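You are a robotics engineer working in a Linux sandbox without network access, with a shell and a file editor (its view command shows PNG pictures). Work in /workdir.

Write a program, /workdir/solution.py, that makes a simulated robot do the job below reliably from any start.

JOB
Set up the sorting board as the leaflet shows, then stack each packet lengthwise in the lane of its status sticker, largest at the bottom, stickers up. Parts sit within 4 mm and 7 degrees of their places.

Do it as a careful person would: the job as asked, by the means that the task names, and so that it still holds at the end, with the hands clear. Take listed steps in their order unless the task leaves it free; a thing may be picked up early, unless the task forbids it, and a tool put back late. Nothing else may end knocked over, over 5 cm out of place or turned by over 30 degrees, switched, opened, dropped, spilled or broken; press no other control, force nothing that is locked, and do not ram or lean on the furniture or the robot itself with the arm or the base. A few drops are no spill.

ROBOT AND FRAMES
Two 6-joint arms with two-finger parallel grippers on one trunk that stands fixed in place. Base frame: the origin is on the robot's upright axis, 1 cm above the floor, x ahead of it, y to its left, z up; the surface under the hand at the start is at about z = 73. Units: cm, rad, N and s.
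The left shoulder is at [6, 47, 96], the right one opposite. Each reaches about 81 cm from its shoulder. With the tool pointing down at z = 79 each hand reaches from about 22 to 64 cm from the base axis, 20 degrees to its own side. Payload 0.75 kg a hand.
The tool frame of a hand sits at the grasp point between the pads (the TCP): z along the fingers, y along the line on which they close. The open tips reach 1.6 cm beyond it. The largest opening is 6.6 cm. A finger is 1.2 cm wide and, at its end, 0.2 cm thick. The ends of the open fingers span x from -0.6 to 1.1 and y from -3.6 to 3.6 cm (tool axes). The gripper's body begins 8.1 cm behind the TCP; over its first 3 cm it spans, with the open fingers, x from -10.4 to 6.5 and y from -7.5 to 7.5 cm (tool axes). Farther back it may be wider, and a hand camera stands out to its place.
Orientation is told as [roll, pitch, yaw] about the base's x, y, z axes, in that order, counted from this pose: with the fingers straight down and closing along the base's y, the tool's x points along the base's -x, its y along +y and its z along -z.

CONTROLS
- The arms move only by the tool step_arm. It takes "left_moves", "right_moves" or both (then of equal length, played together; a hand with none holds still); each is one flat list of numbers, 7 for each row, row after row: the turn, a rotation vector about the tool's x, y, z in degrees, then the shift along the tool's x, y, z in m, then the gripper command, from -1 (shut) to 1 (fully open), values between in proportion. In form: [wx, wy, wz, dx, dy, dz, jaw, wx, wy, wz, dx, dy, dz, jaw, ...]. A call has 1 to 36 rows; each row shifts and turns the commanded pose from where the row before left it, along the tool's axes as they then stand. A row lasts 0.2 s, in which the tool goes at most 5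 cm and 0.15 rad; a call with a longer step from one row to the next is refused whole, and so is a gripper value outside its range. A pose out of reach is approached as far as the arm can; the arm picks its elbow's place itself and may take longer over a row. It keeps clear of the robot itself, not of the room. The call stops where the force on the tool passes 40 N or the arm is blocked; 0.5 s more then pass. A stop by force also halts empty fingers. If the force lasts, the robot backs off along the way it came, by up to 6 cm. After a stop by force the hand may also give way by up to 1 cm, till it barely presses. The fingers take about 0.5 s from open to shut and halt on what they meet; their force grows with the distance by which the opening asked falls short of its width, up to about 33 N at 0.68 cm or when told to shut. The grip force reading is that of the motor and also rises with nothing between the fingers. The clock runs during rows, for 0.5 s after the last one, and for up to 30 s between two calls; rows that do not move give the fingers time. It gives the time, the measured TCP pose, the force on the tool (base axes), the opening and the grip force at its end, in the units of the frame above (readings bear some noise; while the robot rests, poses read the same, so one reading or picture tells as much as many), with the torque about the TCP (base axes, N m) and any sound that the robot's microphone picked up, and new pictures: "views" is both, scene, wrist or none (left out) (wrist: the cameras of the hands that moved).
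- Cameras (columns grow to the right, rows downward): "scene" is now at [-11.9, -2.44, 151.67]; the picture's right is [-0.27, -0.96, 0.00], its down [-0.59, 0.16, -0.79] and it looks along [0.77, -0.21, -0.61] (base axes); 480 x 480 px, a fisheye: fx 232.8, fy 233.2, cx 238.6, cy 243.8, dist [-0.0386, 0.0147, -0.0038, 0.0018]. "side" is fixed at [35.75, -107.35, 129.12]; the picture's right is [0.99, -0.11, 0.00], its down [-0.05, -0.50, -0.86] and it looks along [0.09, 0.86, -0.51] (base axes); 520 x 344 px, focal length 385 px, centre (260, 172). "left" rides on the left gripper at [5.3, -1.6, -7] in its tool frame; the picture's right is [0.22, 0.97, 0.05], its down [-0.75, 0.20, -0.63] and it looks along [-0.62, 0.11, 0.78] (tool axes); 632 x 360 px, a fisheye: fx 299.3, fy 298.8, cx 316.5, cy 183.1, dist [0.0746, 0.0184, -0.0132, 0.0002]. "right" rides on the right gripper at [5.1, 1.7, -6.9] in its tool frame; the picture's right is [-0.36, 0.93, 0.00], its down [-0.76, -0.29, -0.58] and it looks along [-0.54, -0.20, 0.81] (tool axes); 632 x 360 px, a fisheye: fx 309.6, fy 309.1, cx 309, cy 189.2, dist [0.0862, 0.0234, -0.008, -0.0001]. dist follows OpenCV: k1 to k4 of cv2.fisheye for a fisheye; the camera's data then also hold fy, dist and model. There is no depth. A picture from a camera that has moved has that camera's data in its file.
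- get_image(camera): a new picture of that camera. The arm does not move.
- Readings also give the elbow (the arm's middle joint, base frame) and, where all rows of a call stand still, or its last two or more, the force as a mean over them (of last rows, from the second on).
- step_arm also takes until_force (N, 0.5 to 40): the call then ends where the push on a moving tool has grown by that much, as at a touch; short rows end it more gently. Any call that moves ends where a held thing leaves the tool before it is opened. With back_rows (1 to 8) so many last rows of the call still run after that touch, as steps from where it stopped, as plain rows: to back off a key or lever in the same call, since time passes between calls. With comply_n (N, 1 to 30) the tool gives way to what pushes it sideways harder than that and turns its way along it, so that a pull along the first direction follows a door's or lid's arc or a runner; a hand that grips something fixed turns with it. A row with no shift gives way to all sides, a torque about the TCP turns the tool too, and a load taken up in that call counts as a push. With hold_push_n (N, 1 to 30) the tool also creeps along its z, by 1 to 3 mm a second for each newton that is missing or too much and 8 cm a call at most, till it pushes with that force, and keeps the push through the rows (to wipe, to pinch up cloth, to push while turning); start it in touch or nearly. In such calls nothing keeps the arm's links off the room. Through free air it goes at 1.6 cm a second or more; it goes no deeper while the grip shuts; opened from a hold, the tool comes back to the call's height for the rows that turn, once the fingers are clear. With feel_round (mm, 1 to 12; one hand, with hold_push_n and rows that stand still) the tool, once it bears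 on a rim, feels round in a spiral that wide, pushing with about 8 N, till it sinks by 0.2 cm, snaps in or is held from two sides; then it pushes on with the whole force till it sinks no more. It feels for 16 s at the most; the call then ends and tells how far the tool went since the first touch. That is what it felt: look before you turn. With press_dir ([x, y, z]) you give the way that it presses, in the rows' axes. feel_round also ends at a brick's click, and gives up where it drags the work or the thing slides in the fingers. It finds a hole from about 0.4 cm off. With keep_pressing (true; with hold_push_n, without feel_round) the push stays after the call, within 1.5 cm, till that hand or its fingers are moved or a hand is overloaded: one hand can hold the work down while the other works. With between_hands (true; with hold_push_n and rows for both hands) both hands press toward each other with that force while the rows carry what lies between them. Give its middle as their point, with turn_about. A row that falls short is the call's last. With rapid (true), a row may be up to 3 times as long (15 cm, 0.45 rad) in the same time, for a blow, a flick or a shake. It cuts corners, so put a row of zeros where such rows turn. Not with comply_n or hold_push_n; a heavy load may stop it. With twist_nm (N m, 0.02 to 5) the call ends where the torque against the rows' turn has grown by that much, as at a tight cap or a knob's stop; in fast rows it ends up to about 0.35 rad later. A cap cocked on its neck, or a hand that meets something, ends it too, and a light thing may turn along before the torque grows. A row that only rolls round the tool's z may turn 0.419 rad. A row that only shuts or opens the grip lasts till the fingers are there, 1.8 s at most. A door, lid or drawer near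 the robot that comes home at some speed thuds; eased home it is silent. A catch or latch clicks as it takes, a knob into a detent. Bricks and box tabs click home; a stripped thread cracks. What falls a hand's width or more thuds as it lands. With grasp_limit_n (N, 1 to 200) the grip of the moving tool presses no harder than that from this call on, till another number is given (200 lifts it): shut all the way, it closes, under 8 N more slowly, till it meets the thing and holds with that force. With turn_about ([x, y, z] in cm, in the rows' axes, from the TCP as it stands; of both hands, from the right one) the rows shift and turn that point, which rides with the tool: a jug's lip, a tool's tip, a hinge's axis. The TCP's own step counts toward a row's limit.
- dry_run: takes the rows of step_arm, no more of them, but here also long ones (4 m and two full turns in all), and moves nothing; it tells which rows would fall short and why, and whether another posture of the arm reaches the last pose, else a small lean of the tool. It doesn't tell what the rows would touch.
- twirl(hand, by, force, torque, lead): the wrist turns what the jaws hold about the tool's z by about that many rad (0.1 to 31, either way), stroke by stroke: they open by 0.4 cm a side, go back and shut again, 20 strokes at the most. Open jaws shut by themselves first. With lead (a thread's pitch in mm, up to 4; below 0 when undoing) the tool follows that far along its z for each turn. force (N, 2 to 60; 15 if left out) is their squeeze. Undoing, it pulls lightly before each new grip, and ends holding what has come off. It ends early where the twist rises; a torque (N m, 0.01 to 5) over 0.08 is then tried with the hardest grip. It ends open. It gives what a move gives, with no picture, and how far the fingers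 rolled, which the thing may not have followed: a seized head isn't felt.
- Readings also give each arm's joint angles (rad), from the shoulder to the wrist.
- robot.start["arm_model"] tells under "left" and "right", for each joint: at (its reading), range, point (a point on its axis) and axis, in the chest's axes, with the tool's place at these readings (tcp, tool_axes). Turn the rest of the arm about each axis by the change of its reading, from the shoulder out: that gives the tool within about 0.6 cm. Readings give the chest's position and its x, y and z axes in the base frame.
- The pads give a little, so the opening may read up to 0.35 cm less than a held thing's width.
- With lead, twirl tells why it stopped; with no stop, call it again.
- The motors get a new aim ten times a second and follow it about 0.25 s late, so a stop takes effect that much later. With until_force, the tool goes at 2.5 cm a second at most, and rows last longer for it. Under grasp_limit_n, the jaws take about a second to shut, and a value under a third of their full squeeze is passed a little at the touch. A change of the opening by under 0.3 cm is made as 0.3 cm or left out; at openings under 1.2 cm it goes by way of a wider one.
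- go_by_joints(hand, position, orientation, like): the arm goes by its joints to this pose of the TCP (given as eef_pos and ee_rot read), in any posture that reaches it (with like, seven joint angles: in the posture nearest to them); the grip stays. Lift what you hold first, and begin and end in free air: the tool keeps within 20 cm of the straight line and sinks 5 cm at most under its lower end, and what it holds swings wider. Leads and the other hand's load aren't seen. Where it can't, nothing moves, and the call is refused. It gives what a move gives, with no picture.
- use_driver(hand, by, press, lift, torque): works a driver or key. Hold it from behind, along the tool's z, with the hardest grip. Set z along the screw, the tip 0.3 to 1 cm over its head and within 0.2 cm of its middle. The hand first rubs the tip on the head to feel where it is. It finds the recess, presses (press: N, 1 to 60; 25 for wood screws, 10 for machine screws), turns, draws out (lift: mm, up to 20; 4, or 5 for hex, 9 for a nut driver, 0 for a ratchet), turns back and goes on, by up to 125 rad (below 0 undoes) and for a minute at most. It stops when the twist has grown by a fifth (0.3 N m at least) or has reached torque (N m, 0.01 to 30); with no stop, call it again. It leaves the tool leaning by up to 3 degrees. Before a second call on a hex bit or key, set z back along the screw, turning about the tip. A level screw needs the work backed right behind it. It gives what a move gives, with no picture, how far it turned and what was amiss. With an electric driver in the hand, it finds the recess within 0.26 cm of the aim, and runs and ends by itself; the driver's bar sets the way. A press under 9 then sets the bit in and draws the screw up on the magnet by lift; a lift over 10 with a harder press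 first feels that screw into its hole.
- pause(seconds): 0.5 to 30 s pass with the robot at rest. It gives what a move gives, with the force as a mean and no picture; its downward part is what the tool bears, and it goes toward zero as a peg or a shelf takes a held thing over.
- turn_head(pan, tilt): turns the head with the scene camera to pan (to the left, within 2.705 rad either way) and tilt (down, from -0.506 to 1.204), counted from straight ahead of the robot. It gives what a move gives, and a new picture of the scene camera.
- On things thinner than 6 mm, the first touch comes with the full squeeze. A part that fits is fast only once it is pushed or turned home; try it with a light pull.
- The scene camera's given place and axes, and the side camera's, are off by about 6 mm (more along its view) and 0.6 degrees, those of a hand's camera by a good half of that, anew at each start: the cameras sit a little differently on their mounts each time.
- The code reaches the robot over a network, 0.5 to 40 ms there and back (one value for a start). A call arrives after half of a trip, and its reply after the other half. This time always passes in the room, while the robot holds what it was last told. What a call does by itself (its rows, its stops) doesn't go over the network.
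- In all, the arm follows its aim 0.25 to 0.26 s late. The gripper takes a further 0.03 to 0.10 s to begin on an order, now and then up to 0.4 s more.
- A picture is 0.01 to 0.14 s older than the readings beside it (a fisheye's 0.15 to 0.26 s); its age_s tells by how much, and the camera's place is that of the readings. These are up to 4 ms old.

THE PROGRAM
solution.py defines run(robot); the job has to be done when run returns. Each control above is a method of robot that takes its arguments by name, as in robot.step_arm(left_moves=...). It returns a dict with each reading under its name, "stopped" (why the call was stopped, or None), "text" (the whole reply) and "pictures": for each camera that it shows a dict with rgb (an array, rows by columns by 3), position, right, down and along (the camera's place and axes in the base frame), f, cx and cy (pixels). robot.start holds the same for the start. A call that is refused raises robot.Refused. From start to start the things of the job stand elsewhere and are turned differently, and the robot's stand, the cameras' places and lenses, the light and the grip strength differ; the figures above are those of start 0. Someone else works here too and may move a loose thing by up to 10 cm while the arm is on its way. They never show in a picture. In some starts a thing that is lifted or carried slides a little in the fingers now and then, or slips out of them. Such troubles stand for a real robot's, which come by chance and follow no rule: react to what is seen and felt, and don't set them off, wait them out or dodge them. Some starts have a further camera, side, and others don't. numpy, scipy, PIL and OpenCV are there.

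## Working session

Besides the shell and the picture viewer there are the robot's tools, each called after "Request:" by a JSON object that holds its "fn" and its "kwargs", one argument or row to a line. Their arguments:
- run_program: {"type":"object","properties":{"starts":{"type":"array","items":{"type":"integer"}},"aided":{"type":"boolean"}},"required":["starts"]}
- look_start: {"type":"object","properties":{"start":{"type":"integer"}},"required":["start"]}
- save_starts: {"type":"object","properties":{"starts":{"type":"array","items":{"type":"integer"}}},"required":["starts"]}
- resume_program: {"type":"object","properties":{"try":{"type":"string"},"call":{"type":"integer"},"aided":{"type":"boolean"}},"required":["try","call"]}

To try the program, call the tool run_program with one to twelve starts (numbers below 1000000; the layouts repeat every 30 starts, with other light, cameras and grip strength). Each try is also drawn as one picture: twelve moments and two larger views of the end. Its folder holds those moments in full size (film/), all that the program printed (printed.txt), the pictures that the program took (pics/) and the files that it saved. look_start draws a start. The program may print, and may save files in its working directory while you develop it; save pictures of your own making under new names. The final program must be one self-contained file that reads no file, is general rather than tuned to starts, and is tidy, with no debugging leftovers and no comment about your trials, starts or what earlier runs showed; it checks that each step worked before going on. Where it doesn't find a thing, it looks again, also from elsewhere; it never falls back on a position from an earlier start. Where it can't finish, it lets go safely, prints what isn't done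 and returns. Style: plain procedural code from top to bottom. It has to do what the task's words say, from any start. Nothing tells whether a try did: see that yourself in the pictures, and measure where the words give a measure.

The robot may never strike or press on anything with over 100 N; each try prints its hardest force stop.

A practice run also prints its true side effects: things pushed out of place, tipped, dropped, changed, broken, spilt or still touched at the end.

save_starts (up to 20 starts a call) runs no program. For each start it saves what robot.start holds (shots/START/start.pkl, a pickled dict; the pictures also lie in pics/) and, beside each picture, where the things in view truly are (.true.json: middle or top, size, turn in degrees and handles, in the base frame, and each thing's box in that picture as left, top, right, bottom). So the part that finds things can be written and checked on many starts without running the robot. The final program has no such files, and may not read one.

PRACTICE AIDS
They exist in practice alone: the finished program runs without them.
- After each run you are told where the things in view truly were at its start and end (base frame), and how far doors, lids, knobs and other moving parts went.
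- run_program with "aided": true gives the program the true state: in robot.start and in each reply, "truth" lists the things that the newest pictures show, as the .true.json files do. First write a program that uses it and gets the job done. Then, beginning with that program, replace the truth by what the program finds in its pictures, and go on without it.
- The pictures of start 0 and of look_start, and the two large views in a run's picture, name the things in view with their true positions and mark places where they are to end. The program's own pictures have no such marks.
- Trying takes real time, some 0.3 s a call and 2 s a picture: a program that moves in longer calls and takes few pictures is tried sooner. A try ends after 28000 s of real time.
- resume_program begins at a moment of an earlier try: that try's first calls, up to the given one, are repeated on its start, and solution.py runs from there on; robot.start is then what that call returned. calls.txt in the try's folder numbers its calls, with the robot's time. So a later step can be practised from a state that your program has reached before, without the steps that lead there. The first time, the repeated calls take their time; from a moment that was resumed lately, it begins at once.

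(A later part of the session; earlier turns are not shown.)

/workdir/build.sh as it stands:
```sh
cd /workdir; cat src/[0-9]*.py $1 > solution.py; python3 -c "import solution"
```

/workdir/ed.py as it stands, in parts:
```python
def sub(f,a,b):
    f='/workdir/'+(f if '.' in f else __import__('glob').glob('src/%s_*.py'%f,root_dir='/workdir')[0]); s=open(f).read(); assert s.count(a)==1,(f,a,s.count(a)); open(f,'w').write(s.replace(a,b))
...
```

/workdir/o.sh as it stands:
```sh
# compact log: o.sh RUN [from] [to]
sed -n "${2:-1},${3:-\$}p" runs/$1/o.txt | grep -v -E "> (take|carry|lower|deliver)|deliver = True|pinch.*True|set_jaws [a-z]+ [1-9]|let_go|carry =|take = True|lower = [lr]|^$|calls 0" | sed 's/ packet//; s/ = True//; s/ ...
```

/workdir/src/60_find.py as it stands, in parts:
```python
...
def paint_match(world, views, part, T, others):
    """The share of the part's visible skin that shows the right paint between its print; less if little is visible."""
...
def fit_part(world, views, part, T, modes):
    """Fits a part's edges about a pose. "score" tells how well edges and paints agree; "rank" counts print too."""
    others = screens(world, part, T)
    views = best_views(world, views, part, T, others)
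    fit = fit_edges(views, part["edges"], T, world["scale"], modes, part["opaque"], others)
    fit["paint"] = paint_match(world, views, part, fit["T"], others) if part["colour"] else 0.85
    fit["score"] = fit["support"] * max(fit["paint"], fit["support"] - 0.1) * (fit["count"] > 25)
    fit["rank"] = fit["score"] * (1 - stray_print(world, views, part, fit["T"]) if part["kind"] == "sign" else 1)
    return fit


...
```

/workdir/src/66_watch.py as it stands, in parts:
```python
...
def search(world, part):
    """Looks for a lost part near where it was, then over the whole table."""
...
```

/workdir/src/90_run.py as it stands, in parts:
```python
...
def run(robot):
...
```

View /workdir/runs/025_start60/film.png

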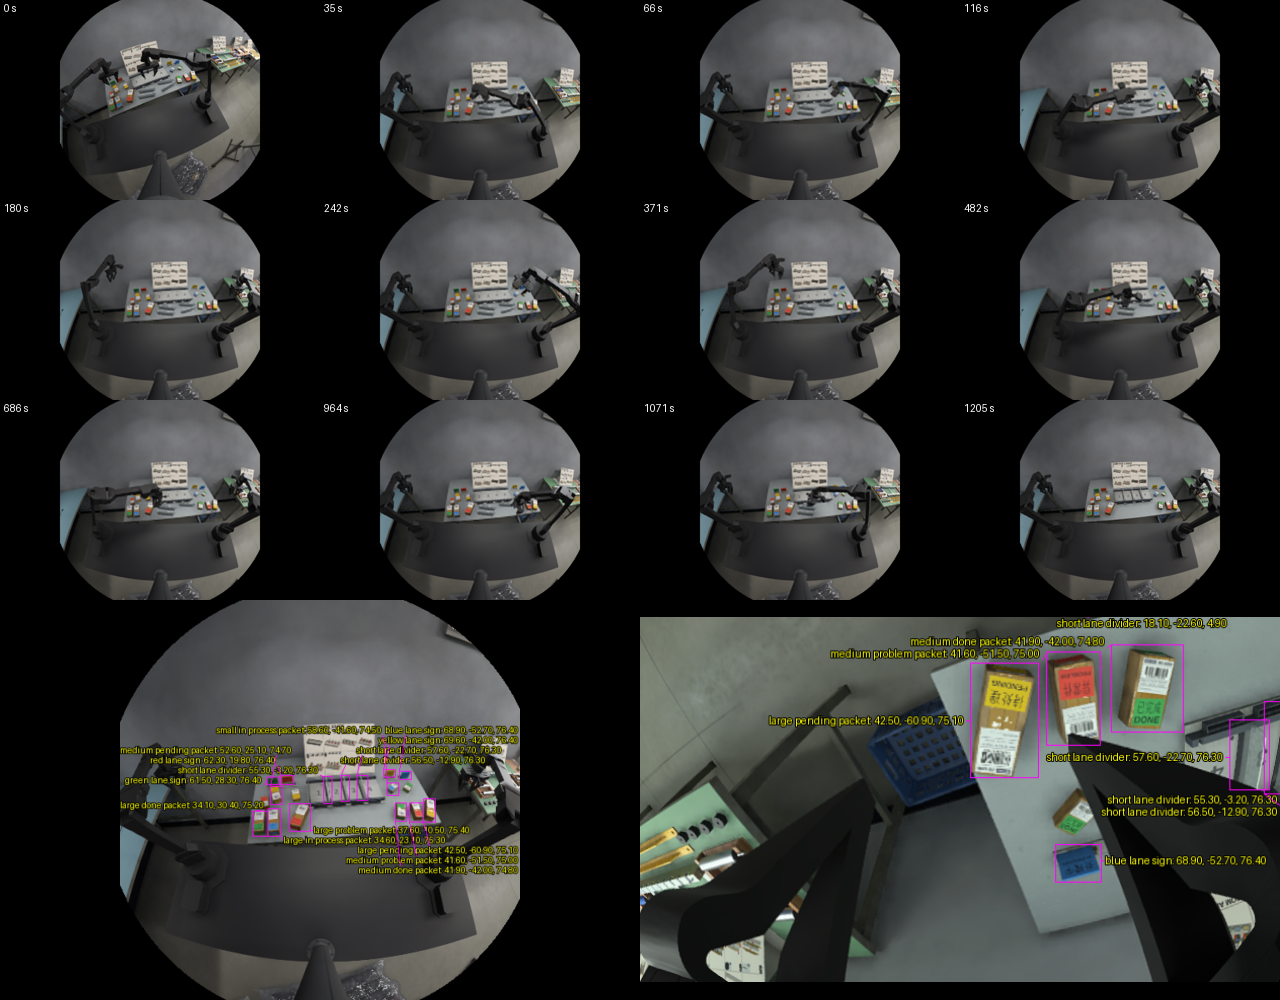

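```bash
cd /workdir && sh o.sh 025_start60 1 140 | head -90; cat dbg5.py
```

```text
100 stock True k 0.979 [56.05 -13.1 73.87] 6.5 ['yellow', 'blue', 'green', 'red'] missing []
100 PLAN divider 3 move(r[l-7 tip[0. 0. 2.9] r0 c0.1] -> r[l-7 tip[0. 0. 2.9] r0 c0.2] at [58.3 -32.6 73.9] yaw 97 last True c0.3)
103 fit0 divider 3 v1 sup 0.71 paint 0.85 n 232 mm [-0.5 -0.2 -0.3] deg [-0.1 0.2 0. ]
103 confirm divider 3 seat mm [-218.6 75.1 -8.2] deg 80.7
104 glide right True mm [-1.6 -1.5 -2.1] deg 0.5 F [0. 1. 3.]
105 settle right [0.2 0.2 0.3] mm [-0.3 -0.4 0.3] deg 0.2 F [-1. -2. -6.]
106 fit1 divider 3 v1 sup 0.62 paint 0.85 n 221 mm [0.4 -0.2 0.3] deg [0.1 -0.3 -0. ]
106 confirm divider 3 seat mm [-218.4 74.8 -7.9] deg 80.7
107 glide right True mm [-0.4 1. 0.5] deg 0.3 F [3. 0. 3.]
108 set_jaws right 0 open 0.21 N 22.3
109 glide right 1.20 True mm [-0.7 -1.1 -0.8] deg 0.5 F [-1. -0. -6.]
110 STOPPED stopped in row 5 (right hand): the held thing left the tool; the commanded pose is now the measured one
110 SOUND heard: thud, thud
111 glide right 1.20 True mm [2.5 0.6 5.4] deg 1.0 F [0. -1. -6.]
111 deliver = False 
112 set_jaws right 0 open 0.00 N 17.3
113 glide right 1.20 True mm [1.8 0.3 4.4] deg 0.8 F [-0. -1. -5.]
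113 > search divider 3
113 > look_around [35.8 -27.6 87.9]
124 fit2 divider 4 v5 sup 0.68 paint 0.85 n 1630 mm [0. -0.4 -0.4] deg [0. -0.2 0.2]
124 confirm divider 4 seat mm [-149.9 -23.9 -8.3] deg 78.8
124 fit3 divider 3 v5 sup 0.29 paint 0.85 n 1012 mm [-7.2 3.2 -1.6] deg [-0. -0. 6.4]
124 LOST divider 3
124 look_around = None 
149 fit25 red sign v12 sup 0.81 paint 0.94 n 739 mm [0.8 -0.2 -0.6] deg [0. -0. -0.4]
149 confirm red sign seat mm [193.3 465.3 -3.1] deg 0.9
149 fit26 green sign v12 sup 0.73 paint 0.96 n 689 mm [0.2 0.2 0.2] deg [0.2 0.4 0.1]
149 confirm green sign seat mm [194. 452.7 -3.4] deg 1.2
149 fit27 large red v12 sup 0.66 paint 0.99 n 1886 mm [0.3 0.2 0.1] deg [0.6 0. 0.3]
149 confirm large red seat mm [-159.9 401.9 -7.2] deg 23.7
149 fit28 large green v12 sup 0.69 paint 1.00 n 1742 mm [0.6 -0.2 -0.5] deg [0.1 0.3 0.1]
149 confirm large green seat mm [-171.9 505.2 -7.3] deg 1.5
149 fit29 large blue v12 sup 0.68 paint 0.99 n 1884 mm [0.8 -0. 1. ] deg [0.2 0.1 0.1]
149 confirm large blue seat mm [-175.6 334.5 -7.1] deg 3.2
149 fit30 medium yellow v12 sup 0.68 paint 0.99 n 1622 mm [0.8 -0.4 -0.5] deg [-0. 0.1 -0.1]
149 confirm medium yellow seat mm [6.2 235.3 -48.9] deg 167.2
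149 fit31 small red v12 sup 0.64 paint 0.99 n 1196 mm [0.7 -0.5 -0.5] deg [0.3 0.1 0.2]
149 confirm small red seat mm [-45.7 587.8 -93.2] deg 170.5
149 fit32 small yellow v12 sup 0.65 paint 0.98 n 1329 mm [-0.2 0. 0.2] deg [-0.1 0.2 0.2]
149 confirm small yellow seat mm [-8.1 124.8 -81.6] deg 7.8
149 fit33 divider 3 v12 sup 0.57 paint 0.85 n 838 mm [0.9 -5.9 1.6] deg [-0.2 -0. -1.4]
149 FOUND divider 3 [32.03 -4.29 79.55] up [0.99 -0.05 0.09]
149 search = None 
149 PLAN divider 3 move(l[l-0 tip[0.3 -3.2 0.1] r0 c0.9] -> r[l-7 tip[0. 1.9 2.9] r0 c0.2] at [29.1 -5.3 101.7] yaw 131 last False c5.5)
151 fit55 divider 3 v1 sup 0.24 paint 0.85 n 287 mm [-3.3 0.9 -1.6] deg [-0.1 0.7 0.7]
151 confirm divider 3 = False seat mm [-204.4 304.9 34.1] deg 110.6
152 glide left 1.20 True mm [-2.9 -1.4 1.4] deg 0.5 F [0. 3. -6.]
152 take = False 
152 > look_around [34.4 -4.6 79.8]
173 fit56 divider 3 v10 sup 0.30 paint 0.85 n 1888 mm [-0.6 -0.1 -2.9] deg [-0.5 -1.2 0.5]
173 confirm divider 3 seat mm [-205.1 305.1 31.8] deg 110.0
173 fit57 divider 2 v10 sup 0.71 paint 0.85 n 1317 mm [-0.3 0. -1. ] deg [0. 0.2 -0.1]
173 confirm divider 2 seat mm [-226.3 13.9 -8.8] deg 76.7
173 fit58 divider 1 v10 sup 0.73 paint 0.85 n 2041 mm [-0.1 0. -0.5] deg [-0. 0.2 -0. ]
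173 confirm divider 1 seat mm [-166.6 89. -8.4] deg 75.0
173 look_around = None 
173 PLAN divider 3 move(l[l-0 tip[0.3 -1.6 0.1] r0 c0.8] -> r[l-15 tip[0. 3.8 2.9] r0 c0.4] at [31.5 -4.9 106.8] yaw 143 last False c5.6)
178 fit59 divider 3 v1 sup 0.27 paint 0.85 n 264 mm [0.4 -0.8 -0.1] deg [-0.1 -1. -0.3]
178 confirm divider 3 = False seat mm [-205.1 305.1 31.8] deg 110.0
179 glide left 1.20 True mm [-1.3 -0.2 2.5] deg 0.4 F [-0. 3. -6.]
179 take = False 
179 > look_around [34.4 -4.6 79.5]
198 fit60 divider 3 v9 sup 0.30 paint 0.85 n 1845 mm [-0.3 -0.6 0.1] deg [-0.8 -1.4 -0.1]
198 confirm divider 3 seat mm [-205.6 304.5 32.5] deg 108.7
198 fit61 divider 1 v9 sup 0.72 paint 0.85 n 1946 mm [0. -0.1 -0.1] deg [-0. 0.1 -0. ]
198 confirm divider 1 seat mm [-166.6 88.9 -8.5] deg 75.0
198 fit62 divider 2 v9 sup paint 0.85 n 1306 mm [0.1 -0.1 0.1] deg [-0.1 -0.1 -0.1]
198 confirm divider 2 seat mm [-226.3 13.8 -8.6] deg 76.7
198 look_around = None 
198 PLAN divider 3 move(l[l7 tip[0.4 0. 0.1] r0 c0.8] -> r[l-15 tip[0. 3.8 2.9] r0 c0.4] at [33.6 6. 109. ] yaw 105 last False c5.7)
203 fit63 divider 3 v1 sup 0.26 paint 0.85 n 217 mm [1.8 -3.3 -0.1] deg [-0.1 -0.2 -0.9]
203 confirm divider 3 = False seat mm [-205.6 304.5 32.5] deg 108.7
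204 glide left 1.20 True mm [-0.3 0.1 0.3] deg 0.3 F [0. 2. -6.]
204 take = False 
204 > look_around [34.3 -4.6 79.6]
223 fit64 divider 3 v9 sup 0.29 paint 0.85 n 1868 mm [0.7 -0.9 -1.3] deg [-0.5 -0.1 -0.2]
223 confirm divider 3 = False seat mm [-205.6 304.5 32.5] deg 108.7
223 fit65 divider 3 v9 sup 0.33 paint 0.85 n 1817 mm [4.3 -1.4 2. ] deg [-0.5 7.5 -0.8]
223 confirm divider 3 0.33 = False seat mm [-205.6 304.5 32.5] deg 108.7
223 fit66 divider 1 v9 sup 0.71 paint 0.85 n 1871 mm [-0.1 0.1 0. ] deg [-0. -0.1 0. ]
223 confirm divider 1 seat mm [-166.7 89. -8.5] deg 75.0
223 fit67 divider 2 v9 sup 0.74 paint 0.85 n 1948 mm [-0.2 0.1 0.4] deg [0. 0.2 0.1]
223 confirm divider 2 seat mm [-226.4 13.9 -8.2] deg 76.7
223 fit68 divider 3 v9 sup 0.29 paint 0.85 n 1868 mm [0.7 -0.9 -1.3] deg [-0.5 -0.1 -0.2]

_W={}; _V=[]; _F=open('fits.pkl','wb')
def _t(): return '%6.1f #%d'%(_W['w']['reading']['t'],_W['robot'].n)
def _d(a):
    if isinstance(a,dict) and 'name' in a: return a['name']
    if isinstance(a,dict) and 'offsets' in a: return a['hand']
    if isinstance(a,dict) and 'take' in a: return 'move(%s -> %s at %s yaw %.0f last %s c%.1f)'%(_d(a['take']),_d(a['leave']),a['T'][:3,3].round(1),heading(a['T'])/DEG,a['last'],a['cost'])
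    if isinstance(a,dict) and 'grasp' in a: g=a['grasp']; return '%s[l%.0f tip%s r%.0f c%.1f]'%(a['hand'][0],np.arcsin(np.clip(g[1,2],-1,1))/DEG,apply(g,TIP).round(1),a.get('roll',0)/DEG,a['cost'])
    if a is None or isinstance(a,(bool,np.bool_,int,str)): return str(a)
    if isinstance(a,float): return '%.2f'%a
    if isinstance(a,np.ndarray) and a.shape==(3,): return str(a.round(1))
    return ''
def _wrap(name,pre=False,extra=None):
    f=globals().get(name)
    if f is None: return
    def g(*a,**k):
        if pre: say(_t(),'>',name,*filter(None,map(_d,a[1:])))
        n=_W['robot'].n; r=f(*a,**k)
        say(_t(),' ',name,*([] if pre else filter(None,map(_d,a[1:]))),'=',_d(r),extra(a,r,_W['robot'].n-n) if extra else '')
        if (name=='lower' and not r) or name=='look_around':
            _W['bad']=_W.get('bad',0)+1
            if _W['bad']>_BAD: raise _Stop('trouble')
        return r
    globals()[name]=g
class _Robot:
    def __init__(s,r): s.r=r; s.n=0; s.p=0; s.start=r.start; s.Refused=r.Refused
    def __getattr__(s,k):
        def f(**kw):
            s.n+=1
            if time.time()-_T0>_LIMIT: raise _Stop('time')
            try: r=getattr(s.r,k)(**kw)
            except s.Refused as e: say('REFUSED',k,e); raise
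            if r.get('stopped'): say(_t(),'STOPPED',r['stopped'])
            for l in r.get('text','').split('\n'):
                if 'sound' in l.lower() or 'heard' in l.lower(): say(_t(),'SOUND',l)
            return r
        return f
def _pack(views): return [{**v,'rgb':cv2.imencode('.jpg',v['rgb'],[1,97,cv2.IMWRITE_JPEG_SAMPLING_FACTOR,cv2.IMWRITE_JPEG_SAMPLING_FACTOR_444])[1],'free':cv2.imencode('.png',v['free'])[1],'paint':cv2.imencode('.png',v['paint'])[1]} for v in views]
_find_lost=find_lost
def find_lost(w,views,low,high):
    lost=[p for p in w['parts'] if p['T'] is None]
    if lost: pickle.dump({'w':{**w,'robot':None,'reading':None},'views':_pack(views),'low':low,'high':high},open('lost_%d.pkl'%_W['robot'].n,'wb'))
    _find_lost(w,views,low,high)
    for p in lost: say(_t(),'FOUND' if p['T'] is not None else 'LOST',p['name'],*([] if p['T'] is None else [p['T'][:3,3],'up',p['T'][2,:3]]))
_fit_part=fit_part
def fit_part(w,views,part,T,modes):
    r=_fit_part(w,views,part,T,modes)
    if w['table'] is not None:
        n=len(_V); _V.append(0); d=twist_between(T,r['T'])
        say(_t(),'   fit%d'%n,part['name'],'v%d sup %.2f paint %.2f n %d'%(len(views),r['support'],r['paint'],r['count']),'mm',(d[:3]*10).round(1),'deg',(d[3:]/DEG).round(1))
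        pickle.dump({'n':n,'t':w['reading']['t'],'name':part['name'],'T':T,'modes':modes,'fit':r,'scale':w['scale'],'board':w['board'],'poses':[p['T'] for p in w['parts']],
          'views':None if views is _W.get('views') else _pack(views)},_F); _F.flush(); _W['views']=views
    return r
def _err(a,r,n):
    d=twist_between(np.reshape(a[2],(-1,4,4))[-1],tool(a[0],a[1])); return 'calls %d mm %s deg %.1f F %s'%(n,(d[:3]*10).round(1),np.linalg.norm(d[3:])/DEG,np.round(a[0]['reading'][a[1]['hand']+'_wrist_force']))
def _seat(w,p):
    if p['T'] is None or p['seat'] is None: return 'unknown'
    m=pose(p['size'][2]/2*Z); d=(inverse(w['board'])@p['T']@m-p['seat']@m)[:3,3]; return 'seat mm %s deg %.1f'%((d*10).round(1),min(np.linalg.norm(twist_between(x,p['T'])[3:]) for x in ways_round(p,w['board']@p['seat']))/DEG)
for _n in ('take','carry','lower','look_around','search','put_down','clearing_move','inspect','hand_over','deliver'): _wrap(_n,True)
for _n in ('plan_carry','go_to_see','let_go','pinch'): _wrap(_n)
_wrap('confirm',extra=lambda a,r,n:_seat(a[0],a[2]))
_wrap('settle',extra=_err); _wrap('glide',extra=_err)
_wrap('set_jaws',extra=lambda a,r,n:'open %.2f N %.1f'%(opening(a[0],a[1]),a[0]['reading'][a[1]['hand']+'_grasp_force']))
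_plan_move=plan_move
def plan_move(w,*a):
    checkpoint(w); r=_plan_move(w,*a); say('\n'+_t(),'PLAN',*map(_d,a),_d(r)); return r
_make_world=make_world; _take_stock=take_stock; _run=run
def make_world(robot):
    w=restore(robot); _W['resumed']=bool(w); f=_make_world(robot) if not w else w
    if w:
        for p,q in zip(w['parts'],make_parts()): p.update({k:v for k,v in q.items() if k not in p or k in('edges','skin','boxes','opaque','rests')})
        w.setdefault('failures',[])
        if 'patch' in globals(): patch(w)
    _W['w']=f; return f
def take_stock(w):
    if _W['resumed']: return True
    r=_take_stock(w); say(_t(),'stock',r,'k %.3f'%w['scale'],w['board'][:3,3],'%.1f'%(heading(w['board'])/DEG),w['order'],'missing',[p['name'] for p in w['parts'] if p['T'] is None]); return r
def run(robot):
    _W['robot']=_Robot(robot); t0=time.time()
    try: _run(_W['robot'])
    except _Stop as e: say('ABORT',e); print('ABORT',e)
    except Exception:
        import traceback; say(traceback.format_exc()); raise
    w=_W['w']; checkpoint(w)
    for p in w['parts']:
        if p['tries']: say('END',p['name'],p['tries'],_seat(w,p))
    say('END',_t(),'real %.0f cpu %.0f MB %d'%(time.time()-t0,time.process_time(),__import__('resource').getrusage(0).ru_maxrss/1024))

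class _Stop(Exception): pass
_T0=time.time(); _LIMIT=4200; _BAD=12
_follow=follow; _G=open('follow.pkl','wb')
def follow(w,a,path,free=True):
    b=dict(hand=a['hand'],q0=joints(w,a)-a['offsets'],aim0=solve(a['hand'],a['aim']),miss=a['miss'].copy(),path=np.array(path)-a['offsets'],free=free,held=_d(a['held']),known=a['aim_known'])
    r=_follow(w,a,path,free); pickle.dump(dict(b,q1=joints(w,a)-a['offsets'],aim1=solve(a['hand'],a['aim']),ok=r,F=w['reading'][a['hand']+'_wrist_force'],M=w['reading'][a['hand']+'_moment'],n=_W['robot'].n),_G); _G.flush(); return r
_glide=glide
def glide(w,a,goals,step,free=True):
    r=_glide(w,a,goals,step,free)
    if step==0.3: say(_t(),'  EASED open %.2f'%opening(w,a))
    return r
```

```bash
cd /workdir && cat > m98.py <<'E'
import glob,re
for f in sorted(glob.glob('runs/0[12]*/o.txt')):
    L=open(f).read().split('\n')
    for i,l in enumerate(L):
        if 'left the tool' in l:
            plan=[x for x in L[:i] if 'PLAN' in x]
            take=[x for x in L[:i] if '> take' in x]
            conf=[x for x in L[:i] if 'confirm' in x]
            name=' '.join(take[-1].split('> take')[1].split()[:2]) if take else ''
            ctx=[x for x in L[max(0,i-8):i] if re.search('> deliver|> lower|pinch|> hand_over',x)]
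            la=[x for x in L[i:i+40] if '> look_around' in x]
            fo=[x for x in L[i:i+140] if ('FOUND' in x or 'LOST' in x) and name in x]
            t0=[x for x in L[:i] if 'pinch' in x]
            print(f[5:16],name,'dt %.1f'%(float(l.split()[0])-float(t0[-1].split()[0])) if t0 else '',re.search('row \d+',l).group(0),re.sub('.*#\d+ +','',ctx[-1])[:9] if ctx else '',la[0].split('look_around')[1] if la else '',re.sub(' +',' ',fo[0].split(name)[1]) if fo else '')
E
python3 m98.py; cat src/64_stock* src/70_plan*
```

```text
013_start0/ divider 4  row 18   
013_start1/ divider 4  row 9 > lower l  
017_start36 small blue  row 8   [31.8 -2.  80.7]  packet [31.84 -1.21 73.47] up [ 0. -0. 1.]
017_start38 yellow sign  row 9   [ 54.7 -29.3  85.5]  [ 55.86 -26.69 74.88] up [-0.25 0.11 0.96]
018_start37 divider 1 dt 0.0 row 11 pinch rig  [ 36.4 -31.8  85.4]  [ 36.44 -31.72 74.52] up [-0. -0. 1.]
018_start37 blue sign dt 0.0 row 11 pinch rig  [36.4 -9.5 82.6]  [33.13 -8.1 74.78] up [-1. 0.02 -0.01]
018_start68 red sign dt 0.0 row 5 pinch rig  [41.7 11.6 75.7] 
018_start68 large yellow dt 2.7 row 17 > deliver  [45.5 28.7 73.4]  packet
018_start68 large blue dt 12.7 row 8 > deliver  [63.1 -4.5 86.4]  packet [64.79 -4.85 79.65] up [ 0.02 0.16 -0.99]
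019_start73 green sign dt 0.0 row 10 pinch lef  [68.8 13.1 86.1]  [68.59 10.72 76.48] up [ 0.97 0.02 -0.24]
019_start93 red sign dt 0.0 row 10 pinch lef  [71.  38.7 83.8]  [76.72 38.52 73.47] up [0.97 0.01 0.26]
021_start44 divider 3 dt 0.0 row 11 pinch rig  [ 35.2 -15.9  83.6]  [ 34.83 -15.37 73.3 ] up [0. 0. 1.]
021_start44 large blue dt 2.7 row 7 > deliver  [36.  -2.3 92.7]  packet [35.18 -2.16 73.44] up [ 0. -0. 1.]
022_start46 medium red dt 2.7 row 23 > deliver  [37.7 10.6 91.6]  packet [40.93 14.43 75.33] up [0.48 0.02 0.87]
022_start46 small green dt 0.0 row 11 pinch rig  [ 57.  -25.4  83. ]  packet [ 57.65 -25.61 73.88] up [0. 0. 1.]
022_start46 small red dt 0.0 row 11 pinch rig  [ 36.8 -32.7  82.6]  packet [ 37.62 -33.2 74. ] up [ 0. -0. 1.]
022_start50 large yellow dt 2.8 row 15 > deliver  [ 48.7 -37.4  91.6]  packet [ 51.22 -40.39 74.68] up [-0. 0. 1.]
024_start54 medium red dt 0.0 row 11 pinch rig  [30.1  1.4 84.4]  packet [29.98 1.71 74.84] up [-0. -0. 1.]
024_start54 small red dt 0.0 row 11 pinch rig  [ 45.  -43.3  83.6]  packet [ 44.41 -43.2 74.73] up [-0. 0. 1.]
024_start55 divider 2 dt 0.0 row 10 pinch rig  [ 33.8 -21.5  84.3]  [ 33.81 -20.59 74.72] up [0.01 0. 1. ]
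024_start55 large blue dt 0.0 row 11 pinch rig  [ 44.2 -38.   85.9]  packet [ 43.12 -37.48 74.83] up [-0. -0. 1.]
024_start55 medium green dt 0.0 row 11 pinch rig  [33.6  4.2 83.9]  packet [33.74 4.7 74.89] up [-0. -0. 1.]
024_start76 divider 3 dt 0.0 row 11 pinch lef  [31.3 26.  84.4]  [31.49 24.86 74.01] up [-0. 0. 1.]
024_start76 large yellow dt 0.0 row 9 pinch lef  [36.1 -7.5 83.6]  packet [36.88 -8.76 74.16] up [-0. -0. 1.]
024_start76 small red dt 0.0 row 11 pinch rig  [ 56.3 -18.2  83.1]  packet [ 56.78 -18.46 74. ] up [0. 0. 1.]
025_start60 divider 3 dt 2.7 row 5 > deliver  [ 35.8 -27.6  87.9] 
# ---------------------------------------------------------------- taking stock

RACK_BOXES = [block(-3, 3, -6.5, 6.5, -RACK_PLATE, 0), block(-1.9, 1.9, -4.6, 4.6, 0, 1.0)]


def table_evidence(world, views):
    middle = np.r_[world["board"][:2, 3], table_height(world)]
    return gather_evidence(views, middle - (35, 58, 0), middle + (28, 58, 6.7))


def reread_leaflet(world, views, arm):
    """Tries the leaflet again with more pictures by one hand."""
    spots = apply(leaflet_behind(world["board"]), [(x, y, 0) for x in range(0, 15, 2) for y in range(-28, 5, 2)])
    make_way(world, arm)
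    views += survey(world, arm, spots, 5, 6)
    return read_leaflet(world, views)


def take_stock(world):
    """Calibrates, reads the leaflet and finds the parts. Tells whether the work can begin."""
    views = get_bearings(world) or get_bearings(world)
    if not views:
        return False
    views += survey_table(world)
    if not (read_leaflet(world, views) or any(reread_leaflet(world, views, arm) for arm in world["arms"].values())):
        return False
    evidence = table_evidence(world, views)
    for part in world["parts"]:
        fit = find_part(world, views, evidence, part)
        if fit and fit["score"] > 0.25:
            part["T"] = fit["T"]
    world["surveyed"] = True
    note_table(world)
    assign_seats(world)
    return True


def note_table(world):
    """The table spans at least the things that stand on it, and each sign stands on a rack."""
    feet = np.concatenate([corners(box) for box in kit_boxes(world) if box is not world["leaflet"][0]])
    world["table"] = cv2.convexHull(feet[:, :2].astype(np.float32))
    for part in world["parts"]:
        if part["kind"] == "sign" and part["T"] is not None and part["T"][2, 2] > 0.9:
            world["racks"] += placed(RACK_BOXES, part["T"], world["scale"])


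def assign_seats(world):
    """Gives each part its pose on the board and its step: dividers, signs, then packets by size."""
    scale, lengthwise, stacks = world["scale"], turn(-np.pi / 2 * Z), dict.fromkeys(COLOURS, 0.0)
    dividers = [part for part in world["parts"] if part["kind"] == "divider"]
    for part, y in zip(sorted(dividers, key=lambda part: 0 if part["T"] is None else -part["T"][1, 3]), SLOTS):
        part.update(seat=pose(scale * y * Y, lengthwise), step=0)
    for colour, y in zip(world["order"], LANES):
        for part in [part for part in world["parts"] if part["colour"] == colour]:
            if part["kind"] == "sign":
                part.update(seat=pose(scale * (POCKET_X * X + y * Y)), step=1)
            else:
                part.update(seat=pose(scale * (y * Y + stacks[colour] * Z), lengthwise),
                            step=2 + list(PACKETS).index(part["name"].split()[0]))
                stacks[colour] += part["size"][2]


def ways_round(part, T):
    """Signs and dividers may sit either way round."""
    return [T] if part["kind"] == "packet" else [T, T @ HALF_TURN]


def middle_of(world, part):
    return apply(part["T"], part["size"][2] * world["scale"] / 2 * Z)


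def is_near_seat(world, part, distance, angle=5.5 * DEG):
    if part["T"] is None:
        return False
    middle, seat = pose(part["size"][2] * world["scale"] / 2 * Z), world["board"] @ part["seat"]
    twists = [twist_between(way @ middle, part["T"] @ middle) for way in ways_round(part, seat)]
    return any(np.linalg.norm(t[:3] * [1, 1, 0.6]) < distance and np.linalg.norm(t[3:]) < angle for t in twists)


def is_seated(world, part):
    """A part that was accepted counts as seated until it is clearly out of place."""
    return is_near_seat(world, part, 0.33 if part["accepted"] else 0.2)


# ---------------------------------------------------------------- planning grasps
# A hold is one arm's grasp of a part at one place: "grasp" is the tool's pose in the part's frame,
# "tool" its pose in the room (rolled off the grasp where reach demands it), "cost" its risk.

REGRASP_COST, PASSING_COST, DETOUR_COST = 2.5, 4.0, 12.0
STRAIGHT_ELBOW = 0.2
LEANS = np.arange(-60, 61, 7.5) * DEG


def list_grasps(world, part, T):
    """The pinches on the sides of the part that face upward in this pose: poses, widths, bites and costs."""
    first, last = placed([part["boxes"][0], part["boxes"][-1]], pose(), world["scale"])
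    grasps = []
    for inward, (closing, (B, size)) in itertools.product((X, Y, Z, -X, -Y, -Z), ((X, first), (Y, first), (Z, last))):
        along, width, thickness = np.cross(closing, inward), size @ closing, abs(size @ inward)
        if T[2, :3] @ inward > -0.4 or inward @ closing or width > WIDE - 0.35 or (closing[1] and inward[2]):
            continue
        span, bites = abs(size @ along) / 2 - 1.0, [bite for bite in (1.0, 1.5, 2.0) if bite < thickness - 0.9]
        if part["kind"] == "divider" and closing[2]:
            bites = [0.85]
        offsets = [*np.linspace(-span, span, 9), *[-span - 0.4, span + 0.4] * (part["kind"] == "packet")]
        for lean, offset, bite, flip in itertools.product(LEANS, offsets, bites or [thickness - 0.06], (1, -1)):
            ahead = np.cos(lean) * inward + np.sin(lean) * along
            axes = np.array([flip * (np.cos(lean) * along - np.sin(lean) * inward), flip * closing, ahead]).T
            corner = 0.5 * abs(np.sin(lean)) * (bite < 1)
            tip = B[:3, 3] + offset * along + (bite - corner - thickness / 2) * inward
            cost = (0.03 * offset ** 2 + 0.3 * (offset / span) ** 2 + 0.6 * (2 - bite) ** 2 + 0.7 * lean ** 2
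                    + 3 * corner + 4 * max(abs(offset) - span, 0) + 0.2 / (WIDE - width) ** 2)
            grasps.append((pose(tip - axes @ TIP, axes), width, bite, cost))
    return [np.array(column) for column in zip(*grasps)]


def jaw_gap(width, roll=0.0):
    """The least opening with which the fingers pass down or up beside a part."""
    return min(width + (0.7 if width > 1 else 1.2) + 2.2 * abs(roll), WIDE)


def pose_costs(arm, tools, widths, boxes, roll=0.0):
    """The risk of working at each tool pose: infinite out of reach or without room."""
    costs = np.full(len(tools), np.inf)
    spare = -0.5 if arm["held"] else 0.7
    usable = reachable(arm, tools, spare) & (tools[:, 2, 2] < -0.4 - 0.1 * spare)
    usable[usable] = reachable(arm, shifted(tools[usable], HOVER * Z), -0.5)
    for width in np.unique(widths[usable]):
        some = usable & (widths == width)
        room = clearances(gripper_pieces(arm, jaw_gap(width, roll)), tools[some], boxes)
        costs[some] = np.where(room > -0.2 + 0.15 * spare, 3 * np.exp(-room / 0.3) + 0.5 * np.exp(-room), np.inf)
        costs[some] += 0.15 * sum(~reachable(arm, tools[some], margin) for margin in (1.2, 2, 3))
        costs[some] += 0.15 / (solve(arm["hand"], tools[some])[:, 2] - STRAIGHT_ELBOW) ** 2
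    return costs


def doubts(world, tools):
    """The added risk of tool poses that are like those in which a grasp has failed."""
    marks = np.array([[*TIP, 1], [*(TIP - 3 * Z), 1]]).T
    return sum(2 * np.exp(-(((tools - failed) @ marks) ** 2).sum((1, 2))) for failed in world["failures"])


def blindness(arm, part, T, tools):
    """The added risk of tool poses from above which the hand's camera has little of the part in its picture."""
    cameras, view = shifted(tools, HOVER * Z) @ arm["camera"], {**arm["lens"], "T": pose()}
    points = apply(T, part["edges"][::len(part["edges"]) // 20, :3])
    seen = in_sight(view, project(view, (points - cameras[:, None, :3, 3]) @ cameras[:, :3, :3]))
    return 8 * np.exp(-seen.mean(1) / 0.11)


def rolled(world, part, T, grasps, roll, taking):
    """Tool poses that lean off these grasps: round the pinch for taking, round the part's lower edge for leaving."""
    if not taking:
        return T @ about(np.sign(roll) * part["size"][0] * world["scale"] / 2 * X, turn(roll * Y)) @ grasps
    pinches = T @ grasps @ pose(PINCH)
    axes = pinches[:, :3, 0] if part["kind"] == "sign" else unit(np.cross(Z, pinches[:, :3, 1]))
    tilts = Rotation.from_rotvec(roll * axes).as_matrix()
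    return pose(pinches[:, :3, 3], tilts @ pinches[:, :3, :3]) @ pose(-PINCH)


def list_holds(world, part, T, grasps, taking):
    """For each arm and grasp, the best hold for taking the part from a pose or for leaving it there."""
    poses, widths, bites, own_costs = grasps
    boxes, holds = obstacles(world, part), {}
    usual = {"packet": 9, "sign": 12, "divider": 12}[part["kind"]] * DEG * (1 if taking else 0.6)
    rolls = np.array(sorted(range(-8, 9), key=abs)) * usual / 3
    for arm in world["arms"].values():
        body = np.array([corners(box) for box in body_boxes(arm)])
        room = clearances(body, poses, placed(part["boxes"], pose(), world["scale"]))
        best = np.where((room > 0.8) | (arm["held"] is part), np.inf, -1)
        for roll in rolls if taking or part["kind"] == "packet" else rolls[:1]:
            risk = abs(roll / usual) ** 1.7 + 0.5 * bool(roll)
            index = np.flatnonzero((best > risk) & (abs(roll) * widths / 2 < bites - 0.35))
            if not len(index):
                break
            tools = rolled(world, part, T, poses[index], roll, taking)
            costs = pose_costs(arm, tools, widths[index], boxes, roll) + risk
            if taking:
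                costs += doubts(world, tools) + blindness(arm, part, T, tools)
            for i, tool_pose, cost in zip(index, tools, costs):
                if cost < best[i]:
                    best[i] = cost
                    holds[arm["hand"], i] = {"hand": arm["hand"], "grasp": poses[i], "width": widths[i], "roll": roll,
                                             "bite": bites[i], "tool": tool_pose, "cost": cost + own_costs[i] / 2}
    return holds

/workdir/m98.py:14: SyntaxWarning: invalid escape sequence '\d'
  print(f[5:16],name,'dt %.1f'%(float(l.split()[0])-float(t0[-1].split()[0])) if t0 else '',re.search('row \d+',l).group(0),re.sub('.*#\d+ +','',ctx[-1])[:9] if ctx else '',la[0].split('look_around')[1] if la else '',re.sub(' +',' ',fo[0].split(name)[1]) if fo else '')
/workdir/m98.py:14: SyntaxWarning: invalid escape sequence '\d'
  print(f[5:16],name,'dt %.1f'%(float(l.split()[0])-float(t0[-1].split()[0])) if t0 else '',re.search('row \d+',l).group(0),re.sub('.*#\d+ +','',ctx[-1])[:9] if ctx else '',la[0].split('look_around')[1] if la else '',re.sub(' +',' ',fo[0].split(name)[1]) if fo else '')
```

```bash
cd /workdir && cat > m99.py <<'E'
import glob,re,numpy as np,collections
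D=collections.defaultdict(list)
for f in sorted(glob.glob('runs/02[1-5]*/o.txt')):
    L=open(f).read().split('\n'); run=[]
    for i,l in enumerate(L):
        m=re.search(r'#(\d+) +fit(\d+) (divider \d) v(\d+) sup ([\d.]+) paint [\d.]+ n (\d+)',l)
        if m:
            nxt=L[i+1]
            if 'confirm' in nxt: D['confirm v%s'%min(int(m[4]),3)].append((float(m[5]),f[5:16],m[2])); run=[]
            else:
                run.append(float(m[5]))
                if ' fit' not in nxt:
                    D['grip v%s'%min(int(m[4]),3)].append((max(run),f[5:16],m[2])); run=[]
for k,v in D.items():
    v=[x for x in v if '60' not in x[1]]; v.sort(); s=np.array([x[0] for x in v]); print(k,len(v),np.percentile(s,[0,1,5,25,50,95]).round(2),v[:4])
E
python3 m99.py; grep -l "FOUND divider" runs/*/o.txt; grep -h -B1 "FOUND divider" runs/0[01]*/o.txt runs/02[0-4]*/o.txt | cut -c1-130
```

```text
confirm v1 200 [0.4  0.48 0.55 0.64 0.68 0.79] [(0.4, '021_start40', '25'), (0.45, '024_start57', '13'), (0.48, '025_start98', '1'), (0.49, '024_start55', '74')]
grip v2 294 [0.42 0.45 0.5  0.56 0.61 0.7 ] [(0.42, '021_start44', '65'), (0.43, '024_start76', '107'), (0.44, '024_start76', '27'), (0.45, '022_start48', '62')]
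confirm v2 97 [0.55 0.56 0.6  0.64 0.67 0.73] [(0.55, '021_start44', '82'), (0.56, '024_start76', '31'), (0.57, '025_start98', '11'), (0.59, '021_start39', '31')]
confirm v3 124 [0.49 0.52 0.54 0.61 0.65 0.74] [(0.49, '022_start46', '354'), (0.52, '024_start56', '309'), (0.53, '024_start54', '325'), (0.54, '021_start45', '313')]
grip v3 3 [0.64 0.64 0.64 0.66 0.67 0.71] [(0.64, '021_start44', '25'), (0.67, '024_start55', '47'), (0.71, '024_start76', '57')]
runs/018_start37/o.txt
runs/021_start44/o.txt
runs/024_start55/o.txt
runs/024_start76/o.txt
runs/025_start60/o.txt
 303.0 #118    fit24 divider 1 v5 sup 0.45 paint 0.85 n 944 mm [-0.1 -2.7  0. ] deg [-0.2 -0.  -0. ]
 303.0 #118 FOUND divider 1 [ 36.44 -31.72  74.52] up [-0. -0.  1.]
--
 339.4 #123    fit25 divider 3 v6 sup 0.27 paint 0.85 n 1346 mm [-0.1  0.6  0. ] deg [-0.5 -1.   0.1]
 339.4 #123 FOUND divider 3 [ 34.83 -15.37  73.3 ] up [0. 0. 1.]
--
 458.1 #181    fit47 divider 2 v5 sup 0.43 paint 0.85 n 1094 mm [ 0.7  0.5 -0.9] deg [0.4 0.1 0.2]
 458.1 #181 FOUND divider 2 [ 33.81 -20.59  74.72] up [0.01 0.   1.  ]
--
 395.7 #149    fit57 divider 3 v5 sup 0.23 paint 0.85 n 1440 mm [ 0.  -0.4 -0.2] deg [ 0.2  0.2 -0.1]
 395.7 #149 FOUND divider 3 [31.49 24.86 74.01] up [-0.  0.  1.]
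```

```bash
cd /workdir && cat > e1.py <<'E'
from ed import *
sub('60','''if part["colour"] else 0.85
''','''if part["colour"] else min(1.8 * fit["support"], 0.85)
''')
E
python3 e1.py; grep -n 'min(1.8 \* fit' src/60_find.py | awk '{print length($0)}'; cat ed.py; cat m76.py; head -3 truth.txt
```

```text
127
def sub(f,a,b):
    f='/workdir/'+(f if '.' in f else __import__('glob').glob('src/%s_*.py'%f,root_dir='/workdir')[0]); s=open(f).read(); assert s.count(a)==1,(f,a,s.count(a)); open(f,'w').write(s.replace(a,b))
def put(f,name,text):
    """replace a top-level def"""
    import re
    f='/workdir/'+__import__('glob').glob('src/%s_*.py'%f,root_dir='/workdir')[0]; s=open(f).read()
    m=re.search(r'^def %s\(.*?\n\n\n'%name,s+'\n\n',re.S|re.M); assert m,name
    open(f,'w').write(s[:m.start()]+(text.strip('\n')+'\n\n\n' if text else '')+s[m.end():])
from lib import *
import sys
from scipy.optimize import least_squares
N=['large green','large red','large blue','large yellow','medium yellow','medium red','medium green','small blue']; A=[]
for l in open('truth.txt'):
    run,*v=l.split()
    if not run.startswith(tuple(sys.argv[1:])): continue
    P=np.array(v,float).reshape(-1,2); D=P[:4][np.argsort(-P[:4,1])]; S=P[4:8]
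    try: w=last_world(run); k0=w['scale']
    except Exception: w=None; k0=None
    loc=lambda x,Q:(Q-x[:2])@turn(x[2]*Z)[:2,:2]
    f=lambda x:np.r_[((loc(x,D)-x[3]*np.c_[[0]*4,SLOTS])/[.14,.045]).ravel(),((loc(x,S)-x[3]*np.c_[[POCKET_X]*4,LANES])/[.055,.06]).ravel(),(x[3]-k0)/.002 if k0 else 0]
    x=least_squares(f,[55,0,0,1]).x
    E=np.array([loc(x,q)-x[3]*np.array([0,LANES[COLOURS.index(n.split()[1])]]) for n,q in zip(N,P[8:])])*10
    print(run,'k %.3f'%x[3],' '.join('%.1f,%.1f'%tuple(e) for e in E),'div',(loc(x,D)[:,0]*10).round(1),'max %.1f'%np.nanmax(np.linalg.norm(E,axis=1)))
    if w: M=np.array([[(inverse(w['board'])@p['T']-p['seat'])[:2,3]*10 for p in w['parts'] if p['name']==n+' packet' and p['T'] is not None] or [[np.nan]*2] for n in N])[:,0]; M[np.abs(M)>9]=np.nan; A.append(np.c_[E,M,M-E])
if A: A=np.concatenate(A); print('true, own, diff: mean',np.nanmean(A,0).round(2),'sd',np.nanstd(A,0).round(2))
021_start39 54.8 0.5 56.0 -20.2 54.2 10.8 55.4 -9.8 43.5 15.4 44.2 5.0 44.8 -5.3 45.5 -15.7 55.0 -4.5 55.4 -15.1 54.3 5.6 53.7 16.0 53.9 16.0 55.6 -14.9 55.0 -4.7 54.4 5.8
021_start40 55.8 5.0 53.6 -14.4 54.7 -4.6 52.5 -24.0 46.7 10.9 45.6 1.3 44.5 -8.4 43.4 -18.1 53.9 -9.6 53.0 -19.2 55.1 0.1 56.3 9.9 56.2 9.8 52.9 -19.3 53.9 -9.6 54.9 0.2
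021_start41 56.8 4.9 57.9 -26.1 57.2 -5.4 57.4 -15.8 46.4 9.8 46.8 -0.5 47.2 -11.0 47.5 -21.3 57.4 -10.6 57.8 -21.0 56.8 -0.3 56.5 10.1 56.6 10.0 57.8 -21.0 57.3 -10.7 56.8 -0.4
```

```bash
cd /workdir && diff -r src bak/src_025; grep -n -A9 '^def fit_part' src/60_find.py
```

```text
diff -r src/60_find.py bak/src_025/60_find.py
157c157
<     fit["paint"] = paint_match(world, views, part, fit["T"], others) if part["colour"] else min(1.8 * fit["support"], 0.85)
---
>     fit["paint"] = paint_match(world, views, part, fit["T"], others) if part["colour"] else 0.85
152:def fit_part(world, views, part, T, modes):
153-    """Fits a part's edges about a pose. "score" tells how well edges and paints agree; "rank" counts print too."""
154-    others = screens(world, part, T)
155-    views = best_views(world, views, part, T, others)
156-    fit = fit_edges(views, part["edges"], T, world["scale"], modes, part["opaque"], others)
157-    fit["paint"] = paint_match(world, views, part, fit["T"], others) if part["colour"] else min(1.8 * fit["support"], 0.85)
158-    fit["score"] = fit["support"] * max(fit["paint"], fit["support"] - 0.1) * (fit["count"] > 25)
159-    fit["rank"] = fit["score"] * (1 - stray_print(world, views, part, fit["T"]) if part["kind"] == "sign" else 1)
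160-    return fit
161-
```

```bash
cd /workdir && cat > e1.py <<'E'
from ed import *
sub('60','''    fit["paint"] = paint_match(world, views, part, fit["T"], others) if part["colour"] else min(1.8 * fit["support"], 0.85)
''','''    unpainted = min(1.8 * fit["support"], 0.85)
    fit["paint"] = paint_match(world, views, part, fit["T"], others) if part["colour"] else unpainted
''')
E
python3 e1.py && sh build.sh "dbg0.py dbg5.py" && cp -r src bak/src_026; echo ok
```

```text
ok
```

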